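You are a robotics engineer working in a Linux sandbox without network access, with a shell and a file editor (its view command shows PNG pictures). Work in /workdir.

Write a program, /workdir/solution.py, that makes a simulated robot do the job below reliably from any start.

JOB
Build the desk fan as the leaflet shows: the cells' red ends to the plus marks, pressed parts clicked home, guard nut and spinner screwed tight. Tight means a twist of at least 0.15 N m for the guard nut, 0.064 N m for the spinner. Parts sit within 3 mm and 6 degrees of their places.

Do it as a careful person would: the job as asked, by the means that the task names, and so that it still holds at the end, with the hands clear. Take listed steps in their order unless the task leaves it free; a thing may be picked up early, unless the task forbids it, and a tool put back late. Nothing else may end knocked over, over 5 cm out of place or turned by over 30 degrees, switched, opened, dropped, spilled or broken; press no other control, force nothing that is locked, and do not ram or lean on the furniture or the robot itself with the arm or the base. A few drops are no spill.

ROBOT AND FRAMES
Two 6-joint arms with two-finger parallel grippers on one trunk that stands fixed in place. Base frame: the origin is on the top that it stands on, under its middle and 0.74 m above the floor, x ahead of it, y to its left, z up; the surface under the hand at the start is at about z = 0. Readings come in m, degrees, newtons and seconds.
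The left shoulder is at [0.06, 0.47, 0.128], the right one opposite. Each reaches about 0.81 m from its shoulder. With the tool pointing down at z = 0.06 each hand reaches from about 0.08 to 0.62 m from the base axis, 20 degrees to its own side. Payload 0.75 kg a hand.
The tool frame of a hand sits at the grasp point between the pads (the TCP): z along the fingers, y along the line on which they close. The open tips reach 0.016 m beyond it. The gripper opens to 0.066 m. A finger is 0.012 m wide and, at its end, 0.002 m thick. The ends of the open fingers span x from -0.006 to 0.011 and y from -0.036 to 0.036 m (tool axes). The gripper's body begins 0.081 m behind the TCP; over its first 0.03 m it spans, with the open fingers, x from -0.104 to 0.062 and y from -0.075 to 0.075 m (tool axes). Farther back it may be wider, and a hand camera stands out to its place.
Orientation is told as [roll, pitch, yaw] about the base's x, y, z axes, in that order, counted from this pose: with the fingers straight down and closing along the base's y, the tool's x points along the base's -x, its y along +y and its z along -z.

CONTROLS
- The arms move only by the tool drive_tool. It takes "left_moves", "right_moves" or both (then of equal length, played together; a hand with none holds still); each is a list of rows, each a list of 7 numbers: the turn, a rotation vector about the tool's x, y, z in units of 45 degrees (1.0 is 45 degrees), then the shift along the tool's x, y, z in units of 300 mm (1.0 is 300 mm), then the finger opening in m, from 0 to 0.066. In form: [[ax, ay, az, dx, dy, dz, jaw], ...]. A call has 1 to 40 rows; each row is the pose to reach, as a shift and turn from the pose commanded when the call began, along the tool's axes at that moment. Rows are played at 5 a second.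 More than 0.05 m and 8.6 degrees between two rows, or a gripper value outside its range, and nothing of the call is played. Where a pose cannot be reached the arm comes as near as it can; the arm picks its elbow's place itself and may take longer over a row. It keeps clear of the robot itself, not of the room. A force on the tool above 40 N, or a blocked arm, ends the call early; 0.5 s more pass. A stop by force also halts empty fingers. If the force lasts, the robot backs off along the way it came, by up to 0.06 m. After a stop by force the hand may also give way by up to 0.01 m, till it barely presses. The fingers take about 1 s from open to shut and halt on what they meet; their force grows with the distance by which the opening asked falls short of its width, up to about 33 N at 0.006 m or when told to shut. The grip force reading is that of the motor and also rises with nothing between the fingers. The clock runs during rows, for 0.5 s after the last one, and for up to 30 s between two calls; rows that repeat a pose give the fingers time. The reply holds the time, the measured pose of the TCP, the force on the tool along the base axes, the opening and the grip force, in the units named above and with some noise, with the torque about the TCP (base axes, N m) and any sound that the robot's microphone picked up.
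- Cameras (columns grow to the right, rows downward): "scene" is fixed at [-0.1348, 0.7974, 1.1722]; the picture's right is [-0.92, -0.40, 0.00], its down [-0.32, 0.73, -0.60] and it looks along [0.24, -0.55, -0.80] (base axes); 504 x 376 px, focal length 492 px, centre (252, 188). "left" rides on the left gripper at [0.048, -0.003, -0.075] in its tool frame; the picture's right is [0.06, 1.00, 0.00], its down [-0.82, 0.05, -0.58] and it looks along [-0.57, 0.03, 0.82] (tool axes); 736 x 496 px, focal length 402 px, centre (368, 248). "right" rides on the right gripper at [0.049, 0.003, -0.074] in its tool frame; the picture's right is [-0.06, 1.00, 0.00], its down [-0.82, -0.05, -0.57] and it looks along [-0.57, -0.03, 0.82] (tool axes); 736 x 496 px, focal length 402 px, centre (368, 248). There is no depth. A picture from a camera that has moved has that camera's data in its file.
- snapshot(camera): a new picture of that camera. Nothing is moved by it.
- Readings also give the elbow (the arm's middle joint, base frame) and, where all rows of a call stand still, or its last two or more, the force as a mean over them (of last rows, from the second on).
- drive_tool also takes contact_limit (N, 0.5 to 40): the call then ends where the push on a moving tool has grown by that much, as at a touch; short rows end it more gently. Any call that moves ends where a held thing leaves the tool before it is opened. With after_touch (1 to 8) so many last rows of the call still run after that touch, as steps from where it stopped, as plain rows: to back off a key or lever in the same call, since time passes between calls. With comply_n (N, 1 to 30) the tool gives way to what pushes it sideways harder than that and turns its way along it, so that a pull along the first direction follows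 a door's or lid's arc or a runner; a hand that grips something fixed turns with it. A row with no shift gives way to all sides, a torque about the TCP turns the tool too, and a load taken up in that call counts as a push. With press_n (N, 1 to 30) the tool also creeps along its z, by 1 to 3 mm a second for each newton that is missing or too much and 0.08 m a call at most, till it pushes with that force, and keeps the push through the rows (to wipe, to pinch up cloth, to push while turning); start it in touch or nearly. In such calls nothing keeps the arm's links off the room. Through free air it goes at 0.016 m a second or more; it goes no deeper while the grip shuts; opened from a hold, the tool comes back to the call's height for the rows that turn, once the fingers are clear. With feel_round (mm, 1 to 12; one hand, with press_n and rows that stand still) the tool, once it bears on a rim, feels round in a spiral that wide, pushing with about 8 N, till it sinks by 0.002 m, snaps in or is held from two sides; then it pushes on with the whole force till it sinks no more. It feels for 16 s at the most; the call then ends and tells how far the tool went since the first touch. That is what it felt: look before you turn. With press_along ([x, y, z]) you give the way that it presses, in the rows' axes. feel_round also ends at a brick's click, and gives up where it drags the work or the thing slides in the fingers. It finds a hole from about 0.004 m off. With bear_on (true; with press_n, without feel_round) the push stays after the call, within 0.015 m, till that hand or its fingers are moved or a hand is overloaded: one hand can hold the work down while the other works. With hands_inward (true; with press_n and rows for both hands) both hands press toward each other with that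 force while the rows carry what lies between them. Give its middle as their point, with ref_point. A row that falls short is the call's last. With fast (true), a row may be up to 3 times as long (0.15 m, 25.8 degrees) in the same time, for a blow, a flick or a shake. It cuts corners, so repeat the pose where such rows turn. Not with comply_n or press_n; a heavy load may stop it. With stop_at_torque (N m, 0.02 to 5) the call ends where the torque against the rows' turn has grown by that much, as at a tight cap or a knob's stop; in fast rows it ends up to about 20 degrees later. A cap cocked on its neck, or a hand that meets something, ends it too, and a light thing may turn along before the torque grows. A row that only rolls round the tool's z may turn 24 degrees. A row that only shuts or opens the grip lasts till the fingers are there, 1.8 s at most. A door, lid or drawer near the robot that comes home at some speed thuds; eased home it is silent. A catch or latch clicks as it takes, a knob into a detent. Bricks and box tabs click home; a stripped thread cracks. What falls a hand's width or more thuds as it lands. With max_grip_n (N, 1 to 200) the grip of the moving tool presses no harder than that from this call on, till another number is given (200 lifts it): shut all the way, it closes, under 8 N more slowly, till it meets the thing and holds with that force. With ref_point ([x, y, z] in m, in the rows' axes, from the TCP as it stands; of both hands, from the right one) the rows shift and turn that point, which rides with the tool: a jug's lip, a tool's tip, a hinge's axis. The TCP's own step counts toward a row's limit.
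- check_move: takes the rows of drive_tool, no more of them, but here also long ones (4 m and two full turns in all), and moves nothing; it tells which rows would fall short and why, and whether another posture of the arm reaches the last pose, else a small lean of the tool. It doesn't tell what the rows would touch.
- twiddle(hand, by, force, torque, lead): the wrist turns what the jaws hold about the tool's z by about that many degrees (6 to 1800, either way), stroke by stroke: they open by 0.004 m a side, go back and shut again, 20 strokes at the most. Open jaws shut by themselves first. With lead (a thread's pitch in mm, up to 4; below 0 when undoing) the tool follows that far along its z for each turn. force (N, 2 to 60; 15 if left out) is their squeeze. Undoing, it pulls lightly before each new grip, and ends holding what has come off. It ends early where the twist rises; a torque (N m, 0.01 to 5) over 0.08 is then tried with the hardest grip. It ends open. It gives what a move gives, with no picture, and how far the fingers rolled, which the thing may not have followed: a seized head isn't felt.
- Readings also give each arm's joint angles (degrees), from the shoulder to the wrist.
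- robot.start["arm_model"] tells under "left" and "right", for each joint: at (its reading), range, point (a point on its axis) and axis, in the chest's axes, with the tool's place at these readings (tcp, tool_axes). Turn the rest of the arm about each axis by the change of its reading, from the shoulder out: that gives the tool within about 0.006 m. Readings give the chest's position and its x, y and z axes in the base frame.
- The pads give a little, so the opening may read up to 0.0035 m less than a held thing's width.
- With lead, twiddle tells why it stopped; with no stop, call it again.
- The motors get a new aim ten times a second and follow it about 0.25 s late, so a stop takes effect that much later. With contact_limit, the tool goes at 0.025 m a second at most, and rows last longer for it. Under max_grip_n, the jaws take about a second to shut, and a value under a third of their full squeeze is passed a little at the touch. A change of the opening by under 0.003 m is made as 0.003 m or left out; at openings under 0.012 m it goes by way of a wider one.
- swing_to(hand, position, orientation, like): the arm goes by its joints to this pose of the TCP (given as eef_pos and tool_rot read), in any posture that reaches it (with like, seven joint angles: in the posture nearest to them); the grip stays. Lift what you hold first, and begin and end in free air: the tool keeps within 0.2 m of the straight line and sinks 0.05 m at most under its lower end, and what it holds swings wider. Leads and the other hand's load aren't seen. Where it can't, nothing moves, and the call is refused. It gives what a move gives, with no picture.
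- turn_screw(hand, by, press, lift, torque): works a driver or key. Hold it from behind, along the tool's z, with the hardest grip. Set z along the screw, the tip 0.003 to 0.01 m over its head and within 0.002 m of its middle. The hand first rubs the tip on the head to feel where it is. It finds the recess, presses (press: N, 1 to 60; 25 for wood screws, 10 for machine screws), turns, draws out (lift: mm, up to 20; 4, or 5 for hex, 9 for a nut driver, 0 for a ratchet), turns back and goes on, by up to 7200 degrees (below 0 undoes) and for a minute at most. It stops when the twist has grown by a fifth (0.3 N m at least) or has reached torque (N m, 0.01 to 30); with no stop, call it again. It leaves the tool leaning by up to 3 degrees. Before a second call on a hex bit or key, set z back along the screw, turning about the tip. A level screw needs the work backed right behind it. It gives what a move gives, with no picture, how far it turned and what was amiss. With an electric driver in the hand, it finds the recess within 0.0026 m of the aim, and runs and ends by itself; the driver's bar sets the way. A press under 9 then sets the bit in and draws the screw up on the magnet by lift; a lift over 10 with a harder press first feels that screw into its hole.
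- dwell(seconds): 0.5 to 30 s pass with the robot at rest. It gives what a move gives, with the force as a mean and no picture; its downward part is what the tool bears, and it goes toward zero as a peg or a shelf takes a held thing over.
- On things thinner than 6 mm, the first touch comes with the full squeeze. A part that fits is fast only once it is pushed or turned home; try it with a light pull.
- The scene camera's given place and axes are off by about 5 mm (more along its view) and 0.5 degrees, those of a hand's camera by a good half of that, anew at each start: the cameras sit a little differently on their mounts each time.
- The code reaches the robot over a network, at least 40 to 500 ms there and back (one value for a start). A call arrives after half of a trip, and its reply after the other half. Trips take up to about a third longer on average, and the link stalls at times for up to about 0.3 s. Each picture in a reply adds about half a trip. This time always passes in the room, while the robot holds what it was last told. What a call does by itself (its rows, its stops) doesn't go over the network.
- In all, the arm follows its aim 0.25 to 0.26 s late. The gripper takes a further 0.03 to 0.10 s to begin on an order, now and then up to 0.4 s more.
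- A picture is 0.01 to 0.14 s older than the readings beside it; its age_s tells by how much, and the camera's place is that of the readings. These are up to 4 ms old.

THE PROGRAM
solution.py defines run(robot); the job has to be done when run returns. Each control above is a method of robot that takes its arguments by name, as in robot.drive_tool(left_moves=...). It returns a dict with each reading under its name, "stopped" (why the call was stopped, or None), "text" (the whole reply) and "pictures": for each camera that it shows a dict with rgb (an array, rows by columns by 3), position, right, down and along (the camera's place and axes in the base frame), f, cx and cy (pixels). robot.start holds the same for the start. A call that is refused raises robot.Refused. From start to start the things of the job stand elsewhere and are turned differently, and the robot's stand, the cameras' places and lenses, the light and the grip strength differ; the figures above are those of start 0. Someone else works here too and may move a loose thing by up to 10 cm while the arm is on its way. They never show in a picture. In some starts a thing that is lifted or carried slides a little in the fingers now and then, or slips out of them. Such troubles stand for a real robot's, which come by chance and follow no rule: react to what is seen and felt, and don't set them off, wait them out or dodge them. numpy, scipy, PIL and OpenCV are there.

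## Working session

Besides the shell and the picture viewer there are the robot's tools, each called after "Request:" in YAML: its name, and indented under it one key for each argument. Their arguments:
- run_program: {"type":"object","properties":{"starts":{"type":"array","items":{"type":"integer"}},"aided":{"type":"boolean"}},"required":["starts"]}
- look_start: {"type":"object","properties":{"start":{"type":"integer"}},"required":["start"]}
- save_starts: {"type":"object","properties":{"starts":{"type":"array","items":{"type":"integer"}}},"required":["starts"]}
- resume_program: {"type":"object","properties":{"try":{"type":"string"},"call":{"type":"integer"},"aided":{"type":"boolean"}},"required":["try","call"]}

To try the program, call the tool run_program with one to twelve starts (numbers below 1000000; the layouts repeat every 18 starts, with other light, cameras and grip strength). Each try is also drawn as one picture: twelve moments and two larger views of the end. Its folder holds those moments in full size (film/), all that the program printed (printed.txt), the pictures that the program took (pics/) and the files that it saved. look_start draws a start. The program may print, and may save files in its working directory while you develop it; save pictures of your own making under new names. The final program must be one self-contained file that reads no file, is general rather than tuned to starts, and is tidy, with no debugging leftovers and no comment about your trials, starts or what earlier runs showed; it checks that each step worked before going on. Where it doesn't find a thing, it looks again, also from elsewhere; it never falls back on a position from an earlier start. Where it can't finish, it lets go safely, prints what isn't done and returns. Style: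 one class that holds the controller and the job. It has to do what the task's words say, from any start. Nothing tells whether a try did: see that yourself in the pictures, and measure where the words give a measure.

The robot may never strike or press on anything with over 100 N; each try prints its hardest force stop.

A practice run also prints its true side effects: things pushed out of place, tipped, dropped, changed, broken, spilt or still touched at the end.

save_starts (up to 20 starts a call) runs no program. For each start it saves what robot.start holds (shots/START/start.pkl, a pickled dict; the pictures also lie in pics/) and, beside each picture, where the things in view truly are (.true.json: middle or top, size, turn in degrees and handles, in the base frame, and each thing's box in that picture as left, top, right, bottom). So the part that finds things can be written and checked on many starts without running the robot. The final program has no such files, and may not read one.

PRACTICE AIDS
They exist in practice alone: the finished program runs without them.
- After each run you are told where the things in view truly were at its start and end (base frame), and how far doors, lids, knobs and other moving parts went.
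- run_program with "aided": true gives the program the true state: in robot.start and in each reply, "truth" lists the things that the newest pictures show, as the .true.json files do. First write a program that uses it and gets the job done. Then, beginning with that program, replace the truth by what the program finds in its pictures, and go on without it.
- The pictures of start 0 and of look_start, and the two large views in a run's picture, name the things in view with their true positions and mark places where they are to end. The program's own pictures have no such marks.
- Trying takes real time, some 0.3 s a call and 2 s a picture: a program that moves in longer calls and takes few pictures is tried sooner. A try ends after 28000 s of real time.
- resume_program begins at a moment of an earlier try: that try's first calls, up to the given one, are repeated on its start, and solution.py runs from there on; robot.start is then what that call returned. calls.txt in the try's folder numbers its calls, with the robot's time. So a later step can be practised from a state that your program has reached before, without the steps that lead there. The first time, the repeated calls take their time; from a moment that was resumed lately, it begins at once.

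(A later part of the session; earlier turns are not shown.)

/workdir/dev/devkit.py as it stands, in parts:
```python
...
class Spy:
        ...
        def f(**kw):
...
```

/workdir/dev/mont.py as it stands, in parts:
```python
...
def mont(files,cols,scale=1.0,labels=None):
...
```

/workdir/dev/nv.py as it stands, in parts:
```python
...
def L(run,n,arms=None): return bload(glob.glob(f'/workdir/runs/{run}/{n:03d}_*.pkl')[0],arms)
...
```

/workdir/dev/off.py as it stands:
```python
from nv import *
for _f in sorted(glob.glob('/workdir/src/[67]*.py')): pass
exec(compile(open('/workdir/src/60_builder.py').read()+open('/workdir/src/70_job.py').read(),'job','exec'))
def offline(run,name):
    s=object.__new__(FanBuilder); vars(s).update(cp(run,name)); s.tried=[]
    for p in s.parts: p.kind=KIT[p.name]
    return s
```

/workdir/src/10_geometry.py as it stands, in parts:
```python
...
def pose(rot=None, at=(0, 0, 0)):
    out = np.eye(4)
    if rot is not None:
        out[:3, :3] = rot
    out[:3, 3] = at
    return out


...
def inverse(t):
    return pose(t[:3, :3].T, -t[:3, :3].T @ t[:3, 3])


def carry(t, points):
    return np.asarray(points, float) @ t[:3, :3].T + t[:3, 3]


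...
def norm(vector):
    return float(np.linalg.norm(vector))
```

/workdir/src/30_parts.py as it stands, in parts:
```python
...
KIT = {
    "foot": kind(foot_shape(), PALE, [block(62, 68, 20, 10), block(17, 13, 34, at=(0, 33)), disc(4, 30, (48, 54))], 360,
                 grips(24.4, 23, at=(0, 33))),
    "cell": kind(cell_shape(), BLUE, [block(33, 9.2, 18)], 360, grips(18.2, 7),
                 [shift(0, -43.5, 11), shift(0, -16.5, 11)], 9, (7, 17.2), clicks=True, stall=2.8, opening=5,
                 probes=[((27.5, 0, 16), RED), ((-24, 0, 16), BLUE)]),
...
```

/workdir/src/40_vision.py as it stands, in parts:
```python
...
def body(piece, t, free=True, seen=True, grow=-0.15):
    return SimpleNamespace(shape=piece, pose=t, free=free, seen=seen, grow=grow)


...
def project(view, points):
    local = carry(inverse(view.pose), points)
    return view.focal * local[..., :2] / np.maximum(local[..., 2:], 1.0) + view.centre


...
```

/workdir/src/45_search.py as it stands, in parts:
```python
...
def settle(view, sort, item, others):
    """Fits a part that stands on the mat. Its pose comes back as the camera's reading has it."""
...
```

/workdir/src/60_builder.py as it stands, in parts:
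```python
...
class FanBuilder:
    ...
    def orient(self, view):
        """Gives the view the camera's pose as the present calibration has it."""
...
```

View /workdir/dev/m1.png

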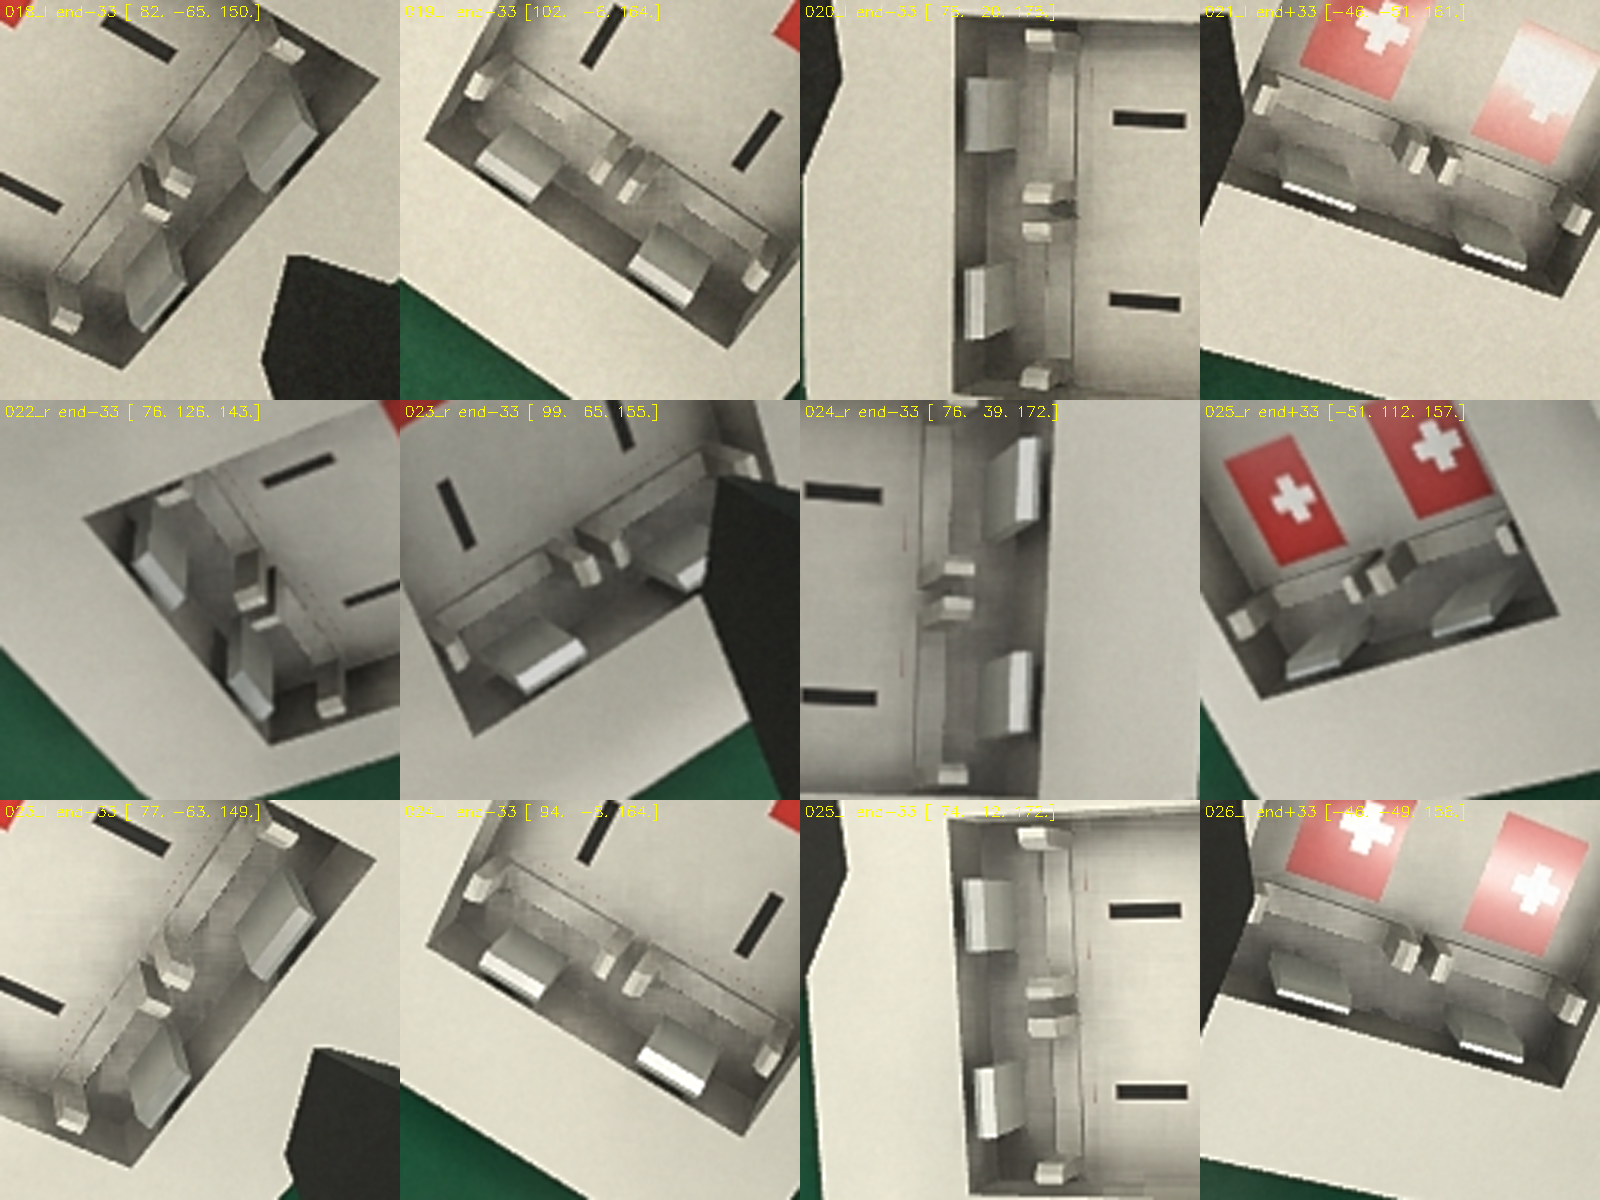

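```bash
cd /workdir/dev; cat > t62.py <<'E'
from nv import *
ims=[];names=[]
run=sys.argv[1]; y=float(sys.argv[2])
for n in map(int,sys.argv[3:]):
    v=L(run,n); F=[p[2] for p in v.d['parts'] if p[0]=='foot'][0]
    for x in (-31,31):
        c=project(v,carry(F,(x,y,20))).ravel(); dist=norm(v.pose[:3,3]-carry(F,(x,y,20)))
        look=carry(inverse(F),v.pose[:3,3])-(x,y,20)
        r=int(402*20/dist); x0,y0=int(c[0]-r),int(c[1]-r)
        if x0<0 or y0<0 or x0+2*r>736 or y0+2*r>496: continue
        ims.append(cv2.resize(np.ascontiguousarray(v.raw[y0:y0+2*r,x0:x0+2*r,::-1]),(400,400),interpolation=cv2.INTER_CUBIC)); names.append('%s end%+d %s'%(v.name[:5],x,look.round()))
cv2.imwrite('/workdir/dev/m1.png',mont(ims[:12],4,1,names[:12]))
E
OMP_NUM_THREADS=1 python t62.py 029_start252 -16.5 38 39 40 42 43 44; sed -n '/===== cell0/,/===== cell1/p' ../runs/029_start261/dev.txt | grep -E "push|held|SETB|choose" | cut -c1-150
```

```text
[99 t236 r397 p29] choose cell [355.  260.8   0. ] left lean 0 gap 38 score 13.7 q [-35.  13. 114.   0.  52. -34.]
[114 t263 r419 p32]   held 0.76 201 [-0.3  0.  -0.9  0.   0.1  0.1] gap 16.6
[118 t269 r427 p34]   held 0.78 201 [-0.1 -0.   0.1 -0.1  0.   0.1] gap 16.6
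[122 t274 r434 p35]   held 0.79 202 [ 0.   0.1  0.1 -0.1  0.1  0.1] gap 16.6
[138 t298 r463 p35]   push l 4 [-0.4 -1.1  5.6] F [-1.  1.  7.] 9.9(2.1) t(0.9) 7.5(1.6) t(1.9) 5.9(1.5)
[139 t300 r465 p35]   push l 7 [-0.5 -0.7  5.4] F [ 3. -6. 14.] 
[140 t302 r467 p35]   push l 11 [-0.5 -0.4  4.7] F [-0.  0. 15.] 
[141 t302 r468 p36]   held 0.95 154 [-0.6  0.2  0.5  0.1 -8.1  0.5] gap 16.6
   SETBACK the cell does not go in
[146 t311 r478 p37]   held 0.92 153 [ 0.1 -0.2 -0.1 -0.  -0.2 -0.1] gap 16.6
[154 t323 r491 p38] choose cell [340.7 260.5   0. ] left lean 0 gap 38 score 13.6 q [-36.  11. 117.   0.  52. -36.]
[170 t346 r511 p41]   held 0.79 202 [-0.9  0.  -1.2  0.   0.  -0. ] gap 16.6
[174 t352 r520 p43]   held 0.77 202 [-0.1  0.   0.1 -0.1  0.   0.1] gap 16.6
[182 t362 r533 p44]   held 0.78 204 [ 0.   0.   0.1  0.   0.1 -0. ] gap 16.6
[192 t378 r551 p44]   push l 4 [-0.6 -0.9  6.1] F [-2.  2.  7.] 8.6(1.3) t(1.3) 6.6(1.4) t(1.1) 6.3(1.3)
[193 t380 r554 p44]   push l 7 [-0.8 -0.5  5. ] F [ 3. -7. 13.] 
[194 t381 r557 p44]   push l 11 [-0.6 -0.4  4. ] F [ 3. -8. 17.] 
[195 t381 r558 p45]   held 0.96 154 [-0.7  0.1  0.2  0.  -8.7  0.4] gap 16.6
   SETBACK the cell does not go in
[200 t390 r570 p46]   held 0.95 153 [ 0.1 -0.2 -0.1 -0.  -0.1 -0.1] gap 16.6
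[209 t404 r585 p47] choose cell [340.3 258.6   0. ] left lean 0 gap 38 score 12.6 q [-37.  11. 118.   0.  51. 143.]
[221 t426 r603 p50]   held 0.83 203 [ 0.1  0.  -0.6 -0.   0.2 -0.1] gap 16.6
[225 t432 r611 p52]   held 0.74 203 [ 0.1 -0.1  0.  -0.   0.  -0. ] gap 16.6
[230 t438 r621 p53]   held 0.73 204 [ 0.  -0.1  0.   0.   0.1 -0. ] gap 16.6
[247 t464 r651 p53]   push l 4 [ 0.6 -0.6  4.2] F [ 1. -2.  9.] 7.9(2.1) t(0.5) 5.3(1.5) t(0.1) 4.4(0.8) t(0.9)
[248 t465 r653 p53]   push l 7 [0.5 0.1 1.7] F [ 2. -5. 10.] 
[249 t467 r655 p53]   push l 11 [ 0.6  0.3 -0.2] F [ 2. -4. 13.] 
```

View /workdir/dev/m1.png

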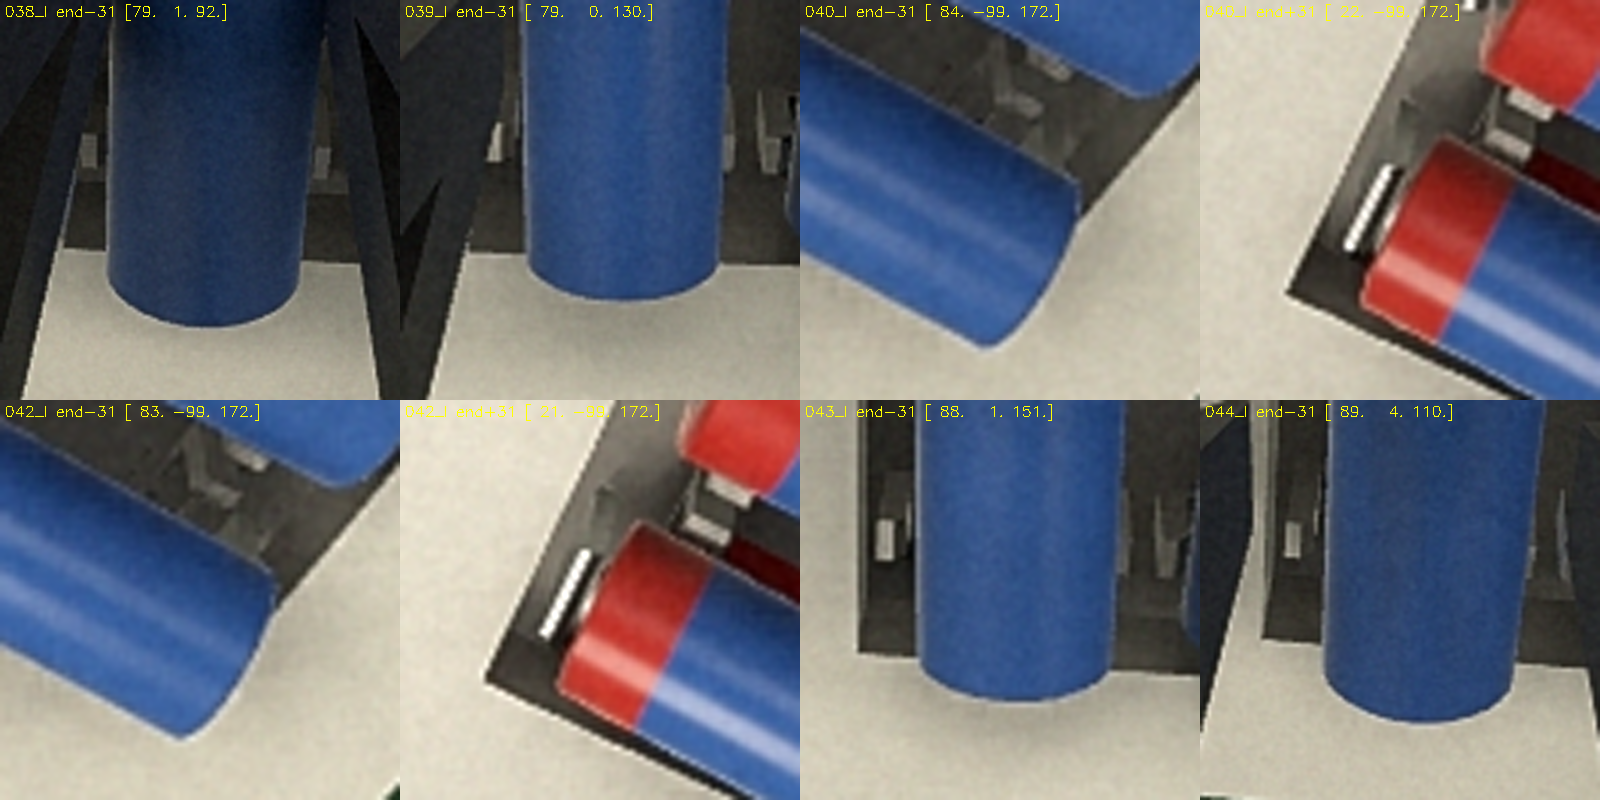

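```bash
cd /workdir/dev; for r in 028_start229 028_start241; do grep -n -B3 -A8 "SETBACK the cell" ../runs/$r/dev.txt | grep -E "miss|held|SETB|push . 27" | head -8 | cut -c1-190; done; cat > t63.py <<'E'
from nv import *
ims=[];names=[]
for a in sys.argv[1:]:
    run,n=a.split(':'); v=L(run,int(n)); F=[p[2] for p in v.d['parts'] if p[0]=='foot'][0]
    c=project(v,carry(F,(0,-30,20))).ravel(); dist=norm(v.pose[:3,3]-carry(F,(0,-30,20)))
    r=int(402*48/dist); x0,y0=int(c[0]-r),int(c[1]-r); big=cv2.copyMakeBorder(np.ascontiguousarray(v.raw[:,:,::-1]),300,300,300,300,0)
    ims.append(cv2.resize(big[y0+300:y0+300+2*r,x0+300:x0+300+2*r],(500,500),interpolation=cv2.INTER_CUBIC)); names.append(run[-3:]+' '+v.name[:5])
    print(a,[(t['centre'],t['tilt'],t['foot_top_z']) for t in v.d['truth'] if t['name'] in('long cell','weighted foot')])
cv2.imwrite('/workdir/dev/m1.png',mont(ims[:12],3,1,names[:12]))
E
OMP_NUM_THREADS=1 python t63.py 028_start229:35 028_start229:36 028_start229:37 028_start241:52 029_start253:40 029_start253:42
```

```text
45-[139 t314 r1591 p35]   push l 27 [0.5 1.  1.8] F [  8. -14.  28.] 
46-[143 t320 r1597 p36]   fan  foot 0.94/350 cell 0.97/204 [-0.2 -1.2  0.4  0.1] miss cell [ 0.3 -0.8  6.  -1.6 -4.2 -0.3] rise 0.0
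47-[145 t326 r1601 p37]   fan  foot 0.94/350 cell 0.85/243 [-0.6 -0.2  0.5  0. ] miss cell [-3.2  4.1 -1.7 -0.8 -2.4  4.6] rise 0.0
48:   SETBACK the cell sits askew
51-[149 t334 r1607 p38]   fan  foot 0.97/350 ? 0.86/245 [ 1.  -0.3 -0.5 -0.2] miss cell [-2.1 -1.4 -0.8  0.1 -2.7 -0.3] rise 0.0
52-[151 t337 r1609 p39]   fan  foot 0.89/350 ? 0.81/253 [-0.5 -0.  -0.   0.2] miss cell [-0.8 -0.6  1.6  0.8 -6.3  0.4] rise 0.0
53-[164 t358 r1631 p40]   held 0.81 203 [ 2.4  0.1 -2.1  0.   2.   0.3] gap 16.7
54-[166 t362 r1635 p41]   held 0.78 203 [ 0.  0. -0.  0. -0. -0.] gap 16.7
76-[202 t436 r1707 p51]   push l 27 [0.2 0.9 1.4] F [  6. -11.  25.] 
77-[206 t442 r1712 p52]   fan  foot 0.95/350 cell 0.94/117 cell 0.98/204 [0.3 0.1 0.2 0. ] miss cell [ 0.   0.3  7.5  5.6 -3.9 -2.3] rise 0.0
78-[208 t449 r1716 p53]   fan  foot 0.93/350 cell 0.90/245 cell 0.89/244 [-0.7  0.1  0.1 -0. ] miss cell [-2.4  3.7 -0.9 -0.7 -1.4  1.6] rise 0.0
79:   SETBACK the cell sits askew
82-[212 t457 r1721 p54]   fan  foot 0.93/350 cell 0.99/202 ? 0.90/243 [ 0.4 -0.6 -0.1 -0.2] miss cell [-1.1 -0.7  0.5  0.9 -3.  -2.3] rise 0.0
83-[214 t460 r1724 p55]   fan  foot 0.90/350 cell 0.68/122 ? 0.83/248 [-0.4  0.2 -0.4  0. ] miss cell [-0.7 -0.6  1.6 -0.1 -4.2 -1.8] rise 0.0
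84-   #223 drive_tool {'stopped': 'stopped in row 4 (left hand): the held thing left the tool; the commanded pose is now the measured one'}
85:   SETBACK the cell slipped out of the fingers
028_start229:35 [([0.237, 0.04, 0.017], 0, [0.0, 0.034]), ([0.237, 0.083, 0.038], 2, [0.028, 0.047]), ([0.282, 0.425, 0.009], 0, [0.0, 0.018])]
028_start229:36 [([0.237, 0.041, 0.017], 0, [0.0, 0.034]), ([0.237, 0.085, 0.024], 9, [0.01, 0.038]), ([0.282, 0.425, 0.009], 0, [0.0, 0.018])]
028_start229:37 [([0.237, 0.041, 0.017], 0, [0.0, 0.034]), ([0.237, 0.085, 0.024], 9, [0.01, 0.038]), ([0.282, 0.425, 0.009], 0, [0.0, 0.018])]
028_start241:52 [([0.248, 0.04, 0.017], 0, [0.0, 0.034]), ([0.248, 0.057, 0.025], 21, [0.009, 0.041]), ([0.249, 0.084, 0.02], 1, [0.01, 0.03])]
029_start253:40 [([0.248, 0.037, 0.017], 0, [0.0, 0.034]), ([0.248, 0.079, 0.024], 48, [0.006, 0.041]), ([0.268, 0.359, 0.009], 0, [0.0, 0.018])]
029_start253:42 [([0.248, 0.037, 0.017], 0, [0.0, 0.034]), ([0.248, 0.08, 0.025], 38, [0.008, 0.042]), ([0.268, 0.359, 0.009], 0, [0.0, 0.018])]
```

View /workdir/dev/m1.png

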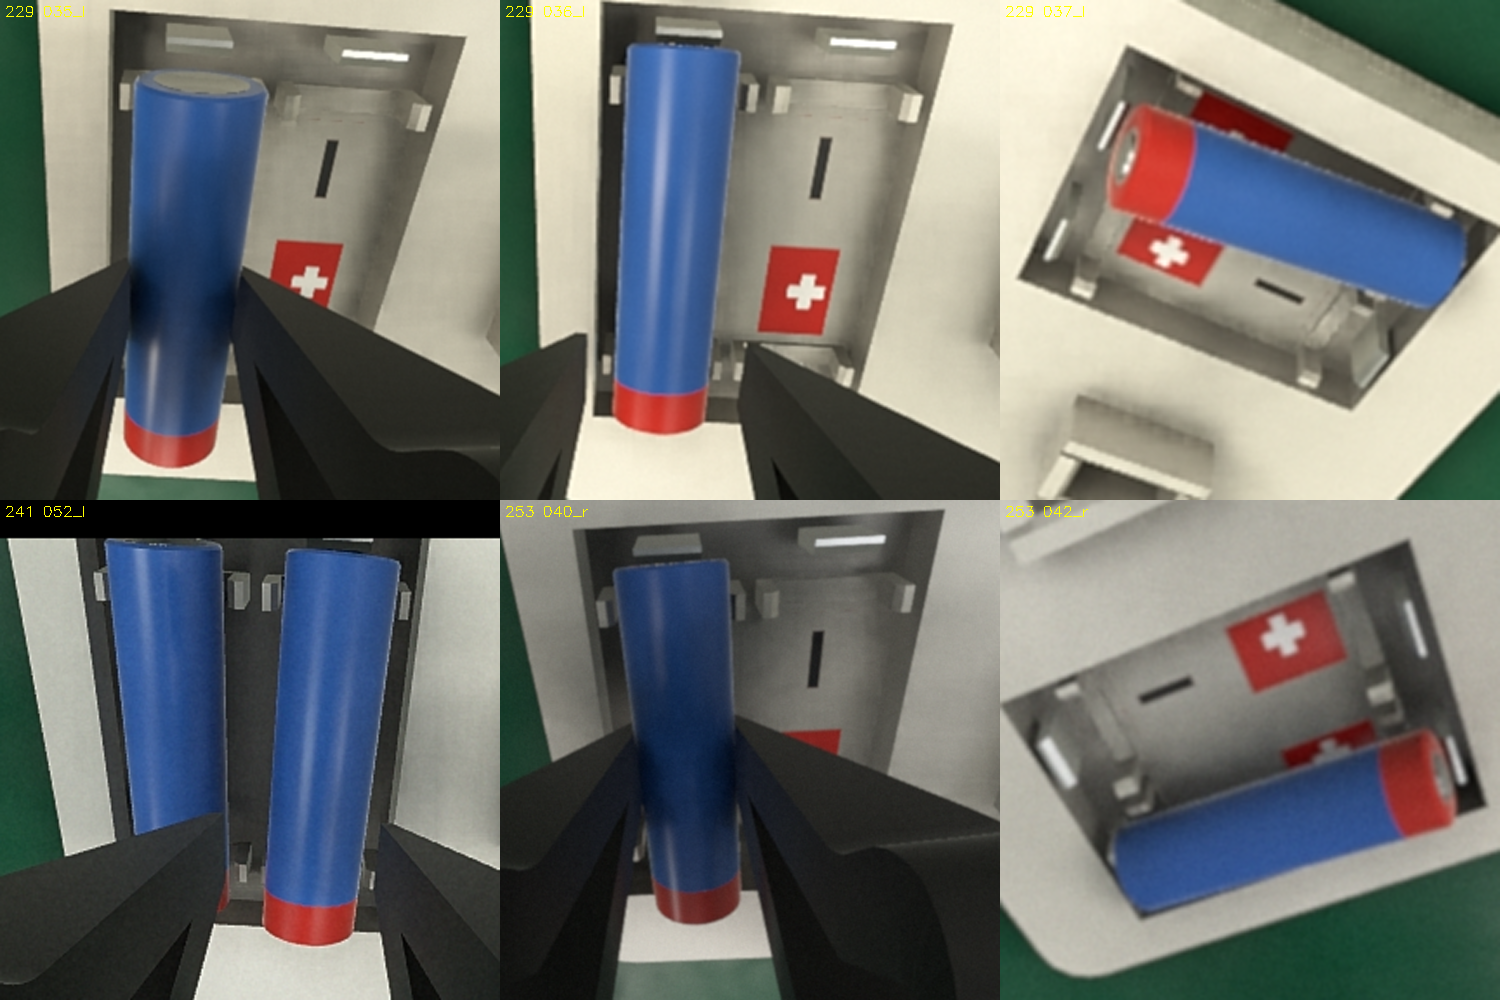

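```bash
cd /workdir/dev; cat > t64.py <<'E'
from off import *
run='029_start266'; s=offline(run,'cell0'); A={a.name:a for a in s.arms}
V=[]
for n in range(23,31):
    v=L(run,n,A); s.orient(v); f=settle(v,KIT['foot'],body(KIT['foot'].shape,s.fan[0].pose),[]); v.F=f.pose; v.P=v.pose.copy(); V.append(v); print(n,f.share,carry(inverse(f.pose),v.pose[:3,3]).round())
# plane sweep: variance over views
def slab(v,xs,ys,z):
    X,Y=np.meshgrid(xs,ys); p=project(v,carry(v.F,np.c_[X.ravel(),Y.ravel(),np.full(X.size,z)])).astype(np.float32)
    g=v.raw.mean(2).astype(np.float32); im=cv2.remap(g,p[:,0].reshape(X.shape),p[:,1].reshape(X.shape),cv2.INTER_CUBIC)
    return im/np.percentile(g[v.mask==0],90)
rows=[]
for x0 in (-40,20):
    xs=np.arange(x0,x0+20,0.1); ys=np.arange(-58,-26,0.1); row=[]
    for z in (14,16,18,20,22,24,26):
        m=np.median([slab(v,xs,ys,z) for v in V],axis=0); im=cv2.cvtColor(np.clip(m*230,0,255).astype(np.uint8),cv2.COLOR_GRAY2BGR)
        for k in range(0,200,50): im[:6,k]=(0,0,255)
        cv2.putText(im,'z%d x0=%d'%(z,x0),(5,20),0,0.5,(0,255,255)); row.append(im)
    rows.append(np.hstack(row))
cv2.imwrite('m1.png',np.vstack(rows))
E
OMP_NUM_THREADS=1 python t64.py
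```

```text
23 0.98 [ 45. -93. 165.]
24 0.96 [ 61. -38. 180.]
25 0.978 [ 42. -18. 187.]
26 0.992 [-13. -79. 172.]
27 0.97 [ 35. 105. 155.]
28 0.982 [ 62.  46. 174.]
29 0.984 [ 46.  20. 187.]
30 0.962 [-23.  78. 175.]
```

View /workdir/dev/m1.png

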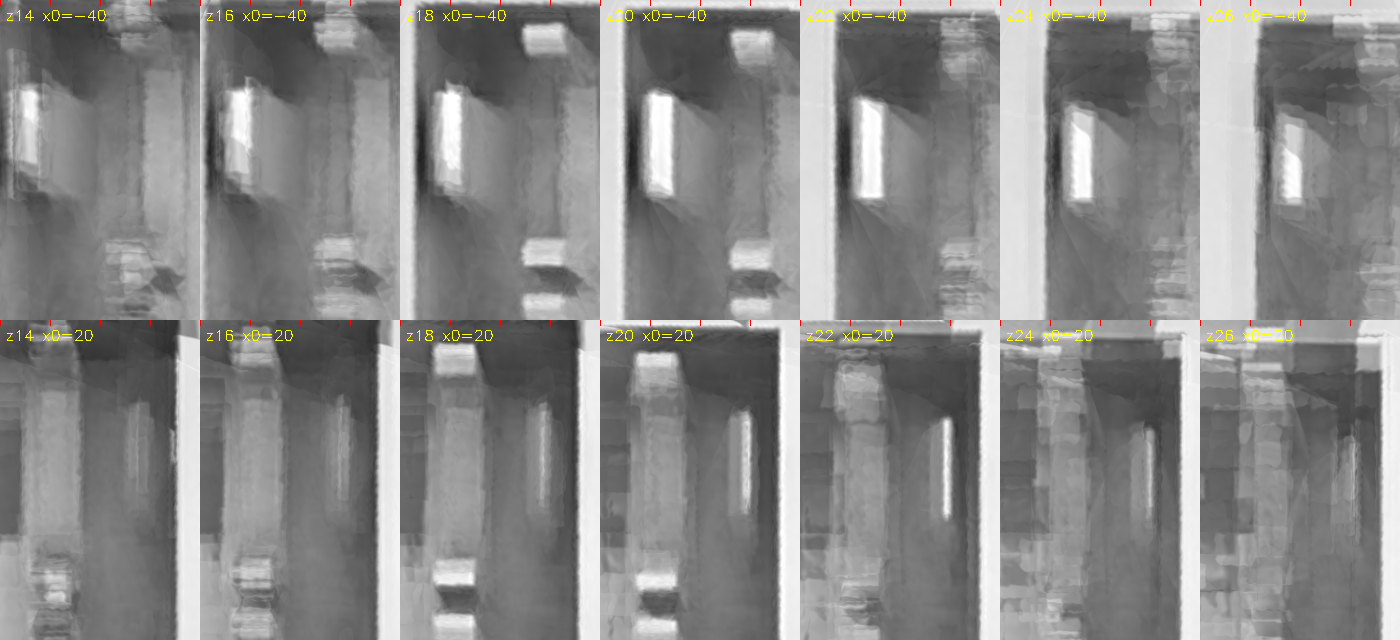

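```bash
cd /workdir; cd runs; f(){ sed -n "/===== $2/,/===== $3/p" 029_start$1/dev.txt | grep -v "sight " | cut -c1-${4:-190}; }; f 258 propeller0 spinner0
```

```text
[513 t1016 r1191 p84] ===== propeller0
[513 t1016 r1191 p84] choose propeller [351.3 411.9   0. ] left lean 0 gap 48 score 13.8 q [-11.   3. 128.   0.  49.  17.]
   SETBACK the propeller is not where it was
[518 t1030 r1199 p86] RECOVER after the propeller is not where it was
[522 t1036 r1202 p87] stock ['propeller'] [('propeller', array([363., 494.,   0.]))]
[522 t1036 r1202 p87] choose propeller [362.8 493.8   0. ] left lean 0 gap 48 score 13.8 q [  5.   4. 127.   0.  50. -20.]
[533 t1051 r1212 p90]   held 0.97 345 [ 0.4  0.1 -0.1 -0.4  0.1 -0.1] gap 25.8
[535 t1059 r1218 p91]   fan  lid 0.85/61 yoke 0.80/45 back  0.99/307 [0.  2.7 0.8 0.1]
[537 t1063 r1222 p92]   held 0.94 344 [-0.1 -0.   0.  -0.1  0.  -0.1] gap 25.8
[537 t1063 r1222 p92]   fan  foot 0.91/47 back  0.89/70 nut 0.93/30 [-0.   0.8  0.  -0.3]
[541 t1068 r1226 p93]   held 0.92 342 [-0.  -0.   0.  -0.1 -0.  -0. ] gap 25.8
[541 t1068 r1227 p93]   fan  foot 0.95/44 pod 0.88/25 back  0.95/60 nut 0.96/46 [-0.5  0.4  0.3 -0.1]
[550 t1081 r1239 p93]   push l 3 [ 0.6  0.1 25.6] F [-1.  4.  1.] 27.8(0.8) t(1.4) 27.5(0.5)
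[551 t1083 r1240 p93]   push l 3 [ 0.1  0.6 23.4] F [ 3. -4.  4.] 
[552 t1085 r1243 p93]   push l 4 [ 0.4  0.8 18.6] F [-7. 18. -6.] 
   SETBACK the propeller does not go in
[554 t1089 r1246 p93] RECOVER after the propeller does not go in
[557 t1098 r1254 p94]   held 0.97 342 [-0.1 -0.  -0.   0.1 -0.  -0.3] gap 25.8
[568 t1114 r1265 p95] choose propeller [361.1 419.7  -0. ] left lean 0 gap 48 score 13.7 q [-10.   4. 127.   0.  50.  26.]
[581 t1133 r1276 p98]   held 0.91 286 [ 0.   0.1  0.2 -0.2  0.2 -0.1] gap 27.0
[583 t1137 r1280 p99]   fan  foot 0.94/16 lid 0.91/35 knob 0.82/94 yoke 0.76/131 pod 0.76/41 back  0.99/246 [-0.2 -2.5 -1.1  0.2]
[585 t1141 r1283 p100]   held 0.89 286 [-0.   0.   0.   0.1  0.1 -0. ] gap 27.0
[585 t1141 r1283 p100]   fan  foot 0.92/72 lid 0.98/42 back  0.96/150 nut 0.89/18 [-0.4  1.1  1.7  0.3]
[591 t1149 r1289 p101]   held 0.92 286 [-0. -0.  0.  0.  0.  0.] gap 27.0
[591 t1149 r1289 p101]   fan  foot 0.92/86 lid 0.89/65 back  0.98/188 nut 0.95/21 [-0.1  0.1 -0.2 -0.2]
[597 t1158 r1295 p101]   push l 3 [ 0.3  0.8 29.2] F [-2.  4.  1.] 31.0(0.7)
[598 t1160 r1296 p101]   push l 3 [ 0.3  0.9 28. ] F [ 2. -5.  7.] 
[599 t1162 r1299 p101]   push l 4 [-0.1  0.2 26.1] F [ 1. -2.  5.] 
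   SETBACK the propeller does not go in
[601 t1166 r1302 p101] RECOVER after the propeller does not go in
[603 t1171 r1306 p102]   held 0.94 286 [-0.  -0.   0.  -0.1 -0.  -0. ] gap 27.0
[611 t1183 r1314 p103] choose propeller [360.5 420.7  -0. ] left lean 0 gap 48 score 13.7 q [-10.   4. 127.   0.  50.  26.]
[623 t1198 r1324 p106]   held 0.93 282 [-0.2  0.1  0.3 -0.3  0.2  0. ] gap 27.0
[625 t1203 r1328 p107]   fan  foot 0.55/22 lid 0.90/31 knob 0.89/108 yoke 0.80/140 pod 0.89/38 back  1.00/256 [ 0.7 -1.2 -1.1  0. ]
[627 t1206 r1332 p108]   held 0.89 282 [-0.   0.   0.   0.   0.1 -0. ] gap 27.0
[627 t1206 r1332 p108]   fan  foot 0.93/69 lid 0.85/46 back  0.99/158 [-0.5  1.1  1.4 -0.1]
[631 t1211 r1336 p109]   held 0.90 283 [-0.   0.   0.   0.   0.  -0.1] gap 27.0
[631 t1211 r1336 p109]   fan  foot 0.96/89 lid 0.83/71 back  0.97/200 nut 1.00/16 [-0.2  0.3 -0.1  0. ]
[642 t1228 r1348 p109]   push l 3 [-0.1  0.9 28.3] F [-3.  8. -0.] 30.2(2.1)
[643 t1230 r1350 p109]   push l 3 [-0.   0.5 27.8] F [ 3. -6.  8.] 
[644 t1232 r1351 p109]   push l 4 [ 0.1  0.  26.6] F [ 3. -7.  7.] 
   SETBACK the propeller does not go in
[646 t1236 r1355 p109] RECOVER after the propeller does not go in
[648 t1240 r1360 p110]   held 0.94 282 [-0.  -0.1  0.  -0.1 -0.   0. ] gap 27.0
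[656 t1252 r1368 p111] choose propeller [360.3 420.2  -0. ] left lean 0 gap 48 score 13.7 q [ -9.   4. 127.   0.  50. -34.]
[668 t1270 r1379 p114]   held 0.97 340 [-0.4  0.1  0.1 -0.5 -0.  -0.5] gap 25.8
[670 t1278 r1386 p115]   fan  foot 0.79/24 lid 0.82/62 yoke 0.91/47 back  1.00/302 [ 1.3  0.1 -0.6  0.3]
[672 t1281 r1390 p116]   held 0.96 340 [-0.1 -0.   0.  -0.  -0.  -0.1] gap 25.8
[672 t1281 r1390 p116]   fan  foot 0.96/49 back  0.89/73 nut 0.94/32 [-0.2  0.3 -0.2 -0.6]
[677 t1288 r1395 p117]   held 0.95 340 [-0.   0.   0.  -0.   0.  -0.1] gap 25.8
[677 t1288 r1395 p117]   fan  foot 0.95/43 pod 0.95/20 back  0.98/58 nut 0.87/46 [-0.1 -0.2  0.3  0. ]
[687 t1303 r1406 p117]   sink 10 [ 0.3 -0.5  0.4]
[699 t1320 r1424 p117]   push l 3 [ 0.4 -0.1  3. ] F [-2.  5.  7.] 23.1(0.6) 23.1(0.7) 20.5(0.8) t(0.5) 13.2(0.6) 13.3(0.7) 10.2(0.5) 3.1(0.8) t(0.6) 3.0(0.6) 3.0(0.4)
[700 t1322 r1426 p117]   push l 3 [ 0.3 -0.   3. ] F [ 5. -9. 13.] 
[701 t1324 r1429 p117]   push l 4 [ 0.4 -0.1  2.9] F [  8. -16.  20.] 
[705 t1329 r1435 p118]   fan  foot 0.93/27 pod 1.00/27 back  0.95/350 prope 0.95/108 [-0.3  0.1  0.4  0.4] miss propeller [ 0.5 -0.3  2.7 -0.5 -0.3  0. ] rise 0.0
[707 t1335 r1438 p119]   fan  foot 0.45/176 lid 0.89/87 knob 0.29/182 pod 0.73/22 back  0.97/350 prope 0.99/110 [-0.7 -1.3 -0.7 -0.1] miss propeller [-0.   0.3  1.4 -0.   0.4  0. ] rise 0.0
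[707 t1335 r1438 p119]   truth foot [0.271, 0.037] 179.0 [('propeller', 3, 31, 119, -118), ('nut', -1, 33, 101, -29)]
[707 t1335 r1438 p119] ===== spinner0
```

```bash
cd /workdir/runs; f(){ sed -n "/===== $2/,/===== $3/p" 029_start$1/dev.txt | grep -v "sight " | cut -c1-${4:-190}; }; f 261 backguard0 propeller0 | head -48; f 269 yoke0 pod0
```

```text
[435 t766 r958 p83] ===== backguard0
[435 t766 r958 p83] choose back guard [469.3 205.3   0. ] left lean 0 gap 23 score 13.5 q [-38.  23.  95.   0.  61.  52.]
[447 t788 r972 p86]   held 0.84 392 [ 0.   0.1 -0.4  0.1 -0.   0.9] gap 1.9
[449 t795 r978 p87]   held 0.91 393 [ 0.   0.   0.   0.2 -0.   0. ] gap 1.9
[449 t795 r978 p87]   fan  foot 0.93/120 lid 0.74/154 yoke 0.76/208 pod 0.65/350 [ 0.2 -0.4 -0.6  0. ]
[453 t800 r983 p88]   held 0.87 393 [ 0.  0.  0.  0. -0. -0.] gap 1.9
[453 t800 r983 p88]   fan  foot 0.97/121 lid 0.72/161 yoke 0.77/205 pod 0.66/335 [-0.1 -0.3 -0.3 -0. ]
[463 t815 r995 p88]   push l 3 [-0.1  0.9  3.9] F [0. 0. 5.] 14.0(0.7) t(0.7) 9.4(1.0) t(0.3) 9.4(0.3) 4.5(0.3) 4.3(0.8) t(0.7)
[464 t817 r997 p88]   push l 3 [-0.5  1.2  2.5] F [0. 1. 4.] 
[465 t819 r999 p88]   push l 4 [-0.5  1.6  0.5] F [ 3. -3.  7.] 
[469 t825 r1004 p89]   fan  foot 0.97/123 lid 0.77/190 knob 0.00/25 yoke 0.70/202 pod 0.78/306 back  0.89/350 [ 0.2  0.3  0.3 -0.1] miss back guard [-0.5  1.2  1.7 -4.  -0.1  0.1] rise 0.0
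[471 t831 r1008 p90]   fan  foot 0.92/189 lid 0.81/99 knob 0.59/182 yoke 0.74/280 pod 0.88/300 back  0.93/350 [-0.4  0.3  0.5  0.1] miss back guard [-0.1  1.   1.8 -4.1 -0.2 -0. ] rise 0.0
   SETBACK the back guard sits askew
[471 t831 r1008 p90] RECOVER after the back guard sits askew
[472 t831 r1010 p91]   fan  foot 0.89/187 lid 0.81/100 knob 0.60/182 yoke 0.74/280 pod 0.89/300 ? 0.93/350 [ 0. -0. -0. -0.] miss back guard [-0.1  1.   1.8 -4.  -0.2 -0. ] rise 0.0
[474 t834 r1012 p92]   fan  foot 0.92/191 lid 0.81/109 knob 0.56/182 yoke 0.74/280 pod 0.90/300 ? 0.93/350 [0.1 0.4 0.1 0.1] miss back guard [-0.1  1.   1.9 -4.2 -0.2 -0. ] rise 0.0
[474 t834 r1012 p92] choose back guard [238.5   5.5  93.2] left lean 0 gap 15 score 11.4 q [-65.  15.  90.  -2.  71. -64.]
[476 t839 r1016 p93]   fan  foot 0.96/178 lid 0.90/193 yoke 0.70/163 pod 0.90/283 ? 0.92/350 [-0.3 -0.7 -0.2 -0.1] miss back guard [-0.1  1.2  2.  -4.2 -0.1  0.2] rise 0.0
[478 t842 r1018 p94]   fan  foot 0.90/124 lid 0.84/181 yoke 0.70/159 pod 0.78/281 ? 0.91/350 [ 0.6 -0.1 -0.3 -0.1] miss back guard [-0.   1.2  1.8 -4.1 -0.2  0.1] rise 0.0
[491 t860 r1028 p95]   held 0.90 385 [-0.3  0.2  0.2  0.4 -0.2  0.2] gap 2.2
[493 t866 r1033 p96]   held 0.90 384 [-0.   0.  -0.   0.  -0.   0.1] gap 1.9
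[503 t882 r1044 p97] choose back guard [ 200.2 -140.1   -0. ] right lean 0 gap 23 score 13.4 q [ 62.   2. 127.   0.  51.  62.]
[515 t904 r1056 p100]   held 0.91 323 [-0.3  0.1  1.2 -0.2 -0.   0.1] gap 1.9
[517 t910 r1061 p101]   held 0.90 324 [ 0.  -0.   0.   0.2  0.  -0. ] gap 1.9
[517 t910 r1061 p101]   fan  foot 0.86/138 lid 0.91/53 yoke 0.81/95 pod 0.76/345 [-0.5  1.1  0.1  0.2]
[521 t915 r1066 p102]   held 0.90 324 [-0. -0.  0. -0.  0. -0.] gap 1.9
[521 t915 r1066 p102]   fan  foot 0.86/147 lid 0.85/46 yoke 0.75/103 pod 0.77/326 [-0.  -0.4 -0.2 -0. ]
[530 t929 r1077 p102]   push r 3 [-0.  -0.  -1.1] F [ 2.  6. 10.] 13.7(0.2) 10.8(1.2) t(0.5) 3.6(0.2) 3.3(0.2) -0.5(0.5)
[531 t931 r1079 p102]   push r 3 [-0.  -0.3 -1.5] F [ 2.  3. 11.] 
[532 t932 r1080 p102]   push r 4 [ 0.2 -0.5 -2.1] F [ 2.  4. 12.] 
[536 t938 r1085 p103]   fan  foot 0.91/170 lid 0.89/100 yoke 0.82/105 pod 0.90/297 back  0.91/350 [-0.2  0.1  0.2 -0.1] miss back guard [ 0.1 -0.2  0.1  0.4  0.1  0.3] rise 0.0
[536 t938 r1085 p103]   truth foot [0.234, 0.037] 180.0 [('back guard', 0, 33, 114, 0), ('pod', 0, 33, 92, -180)]
[536 t938 r1085 p103] ===== nut0
[536 t938 r1085 p103] choose nut [ 542.2 -328.8    0. ] right lean 0 gap 58 score 14.0 q [16. 37. 75.  0. 68. -5.]
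[547 t956 r1096 p106]   held 0.87 297 [-0.1 -0.   2.1  0.1  0.1  0. ] gap 36.2
[549 t963 r1101 p107]   held 0.93 297 [-0.   0.   0.  -0.1  0.  -0. ] gap 36.2
[549 t963 r1102 p107]   fan  foot 0.93/175 lid 0.85/53 knob 0.85/60 yoke 0.71/155 pod 0.84/159 back  0.93/350 [ 0.5 -0.5  0.3  0.1]
[555 t971 r1108 p108]   held 0.89 297 [-0.  -0.   0.  -0.   0.1 -0. ] gap 36.2
[555 t971 r1108 p108]   fan  foot 0.91/188 lid 0.90/100 knob 0.89/73 yoke 0.69/158 pod 0.90/162 back  0.93/350 [ 0.3  0.1 -0.3  0. ]
[564 t985 r1119 p108]   push r 3 [0.3 0.3 7.6] F [ 0. -1. 10.] 12.1(1.3) t(1.3) 7.6(0.6) 7.7(0.5) 7.6(0.5)
[565 t987 r1121 p108]   push r 3 [0.3 0.4 7.6] F [ -4. -11.   4.] 
[566 t989 r1123 p108]   push r 4 [0.3 0.4 7.5] F [ 2.  4. 14.] 
[570 t995 r1128 p109]   fan  foot 0.94/248 lid 0.91/180 knob 0.83/59 yoke 0.81/156 pod 0.89/184 back  0.92/350 nut 0.89/290 [ 0.  -0.3  0.1  0.1] miss nut [ 0.4  0.  -0.7  0.2 -0.2 -0. ] ris
[572 t1002 r1133 p110]   fan  foot 0.92/113 lid 0.74/124 yoke 0.84/99 pod 0.88/152 back  0.93/350 nut 0.91/290 [ 0.2  0.8 -0.2 -0. ] miss nut [-0.4  0.2 -0.6  0.3  0.1 -0. ] rise 7.52
[583 t1019 r1140 p110]   sink 11 [-0.3  0.2  0.5]
[593 t1049 r1175 p110]   stroke False 0.08 -150:0.10 -147:0.08 -144:0.06 -141:0.09 -138:0.06 120:0.09 [ 1.  -0.6 -1. ]
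[598 t1058 r1182 p111]   fan  foot 0.95/111 lid 0.86/147 yoke 0.81/80 pod 0.85/166 back  0.93/350 nut 0.89/282 [-0.2  1.2  0.5 -0.8] miss nut [-0.4  0.2  0.3  0.2  0.1 -0. ] rise 6.35
[606 t1082 r1204 p111]   stroke False 0.08 120:0.07 [ 0.7 -0.3 -1. ]
[235 t407 r594 p54] ===== yoke0
[235 t407 r594 p54] choose yoke [186.  155.8   0. ] left lean 0 gap 42 score 13.5 q [-68.   9. 119.   0.  52. -47.]
[247 t422 r608 p57]   held 0.89 316 [-0.2 -0.1  0.7  0.6  0.1 -0. ] gap 20.8
[249 t425 r612 p58]   fan  foot 0.97/211 lid 1.00/41 knob 0.84/131 [-0.2 -0.7  0.1 -0.1]
[251 t427 r615 p59]   held 0.87 311 [-0.1 -0.   1.3 -1.1  0.   0. ] gap 20.8
[251 t427 r615 p59]   fan  foot 1.00/57 lid 0.95/152 [ 0.1  0.2 -0.5 -0.1]
[259 t436 r626 p60]   held 0.86 311 [-0.  0.  0. -0. -0.  0.] gap 20.8
[259 t436 r626 p60]   fan  foot 1.00/60 lid 0.95/176 [ 0. -0. -0.  0.]
   #269 drive_tool {'stopped': 'stopped in row 3 (left hand): the held thing left the tool; the commanded pose is now the measured one'}
   SETBACK the yoke slipped out of the fingers at its place
[271 t451 r642 p60] RECOVER after the yoke slipped out of the fingers at its place
[274 t454 r645 p61]   fan  foot 0.89/161 lid 0.88/199 ? 0.58/149 [-0.1  0.3  0.1  0. ] miss yoke [-0.6  3.3  0.4  1.1  1.8 -1.8] rise 0.0
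[274 t454 r645 p61]   fan  foot 0.89/161 lid 0.87/199 ? 0.57/151 [-0.  0. -0.  0.] miss yoke [-0.6  3.3  0.5  1.1  1.8 -1.9] rise 0.0
[274 t454 r645 p61]   fan  foot 0.89/161 lid 0.88/199 ? 0.56/142 [ 0. -0. -0. -0.] miss yoke [ 0.7  3.4 -0.   1.4  0.6 -1.6] rise 0.0
[274 t454 r646 p61]   fan  foot 0.90/153 lid 0.88/199 ? 0.43/243 [ 0.1  0.  -0.  -0. ] miss yoke [-1.4  3.6  0.   2.5 -2.  -4.3] rise 0.0
[274 t454 r646 p61]   fan  foot 0.90/164 lid 0.88/200 ? 0.57/192 [-0.1 -0.   0.   0. ] miss yoke [-0.2  2.1 -0.7 -2.9  0.3 -2.2] rise 0.0
[274 t454 r646 p61]   fan  foot 0.47/99 lid 0.88/199 ? 0.33/178 [ 0.1  0.1 -0.2 -0. ] miss yoke [-2.5 -2.2 -0.7  3.5  1.6  1.7] rise 0.0
[274 t454 r646 p61]   fan  foot 0.46/103 lid 0.88/196 ? 0.22/271 [ 0.  0. -0. -0.] miss yoke [-0.9 -0.6 -0.7  7.9  1.7 -3.1] rise 0.0
[274 t454 r646 p61]   fan  foot 0.97/151 lid 0.88/199 ? 0.84/296 [-0.1 -0.1  0.3  0. ] miss yoke [ -0.   -0.9   5.1 -10.6   0.4  -0. ] rise 0.0
[276 t459 r650 p62]   fan  foot 0.97/326 lid 0.96/161 knob 0.85/184 ? 0.68/350 [ 0.6 -0.1  0.6  0.3] miss yoke [-0.9  5.6  3.4 -1.4  1.9 -0.1] rise 0.0
[276 t459 r651 p62] choose yoke [242.2   1.1  24.4] right lean 0 gap 34 score 11.3 q [69. 33. 75. -1. 70. 69.]
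[279 t468 r658 p63]   fan  foot 0.98/227 lid 0.91/218 ? 0.81/350 [-0.3 -0.6 -0.4 -0.3] miss yoke [ -2.   -0.6   4.7 -10.3   2.   -1.3] rise 0.0
[281 t470 r660 p64]   fan  foot 0.79/112 lid 0.87/134 ? 0.86/350 [ 0.2  0.1 -0.3 -0.1] miss yoke [ -0.9  -0.9   5.5 -11.4   1.2  -0.1] rise 0.0
[292 t483 r673 p65]   held 0.85 332 [ 0.4 -0.1 -0.5 -0.7  0.5 -0.4] gap 20.8
[294 t486 r679 p66]   held 0.85 339 [ 0.2  0.1 -0.1 -0.2  0.2 -0.1] gap 20.8
[302 t496 r690 p67] choose yoke [ 200.8 -119.3   -0. ] right lean 0 gap 42 score 13.3 q [ 68.  15. 110.   0.  55.  68.]
[313 t508 r703 p70]   held 0.82 314 [ 0.1 -0.1  0.8  0.7  0.3  0.1] gap 20.8
[315 t510 r706 p71]   fan  foot 0.91/202 lid 0.85/153 knob 0.86/120 [-0.3  0.6  0.3  0.2]
[317 t512 r710 p72]   held 0.82 317 [-0.  -0.1  0.   0.1 -0.   0. ] gap 20.8
[317 t512 r710 p72]   fan  foot 1.00/29 lid 0.99/117 [-0.1 -0.1 -0.2 -0.1]
[321 t516 r715 p73]   held 0.79 317 [-0. -0.  0.  0.  0. -0.] gap 20.8
[321 t516 r715 p73]   fan  foot 1.00/58 lid 1.00/133 [0.4 0.2 0.  0. ]
[332 t530 r730 p73]   push r 4 [0.  0.  6.9] F [2. 6. 5.] 16.2(1.4) t(0.8) 11.0(1.3) t(0.4) 10.1(1.0) t(1.2) 9.0(0.5) 9.0(0.4)
[333 t532 r732 p73]   push r 7 [-0.2 -0.3  4.6] F [-2. -0.  5.] 
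[334 t533 r734 p73]   push r 11 [-0.4 -0.5 -0.9] F [ 5. 16. 16.] 
[335 t535 r736 p73]   push r 15 [-0.4 -0.5 -1. ] F [ 4. 10. 20.] 
   #336 drive_tool {'heard': 'snap'}
[336 t537 r738 p73]   push r 19 [-0.4 -0.5 -1.9] F [-2. -3. 17.] 
[339 t542 r743 p73]   truth foot [0.238, 0.038] 180.0 [('knob', 49, 54, 29, 174), ('yoke', -1, 32, 75, 0)]
[339 t542 r743 p73] ===== pod0
```

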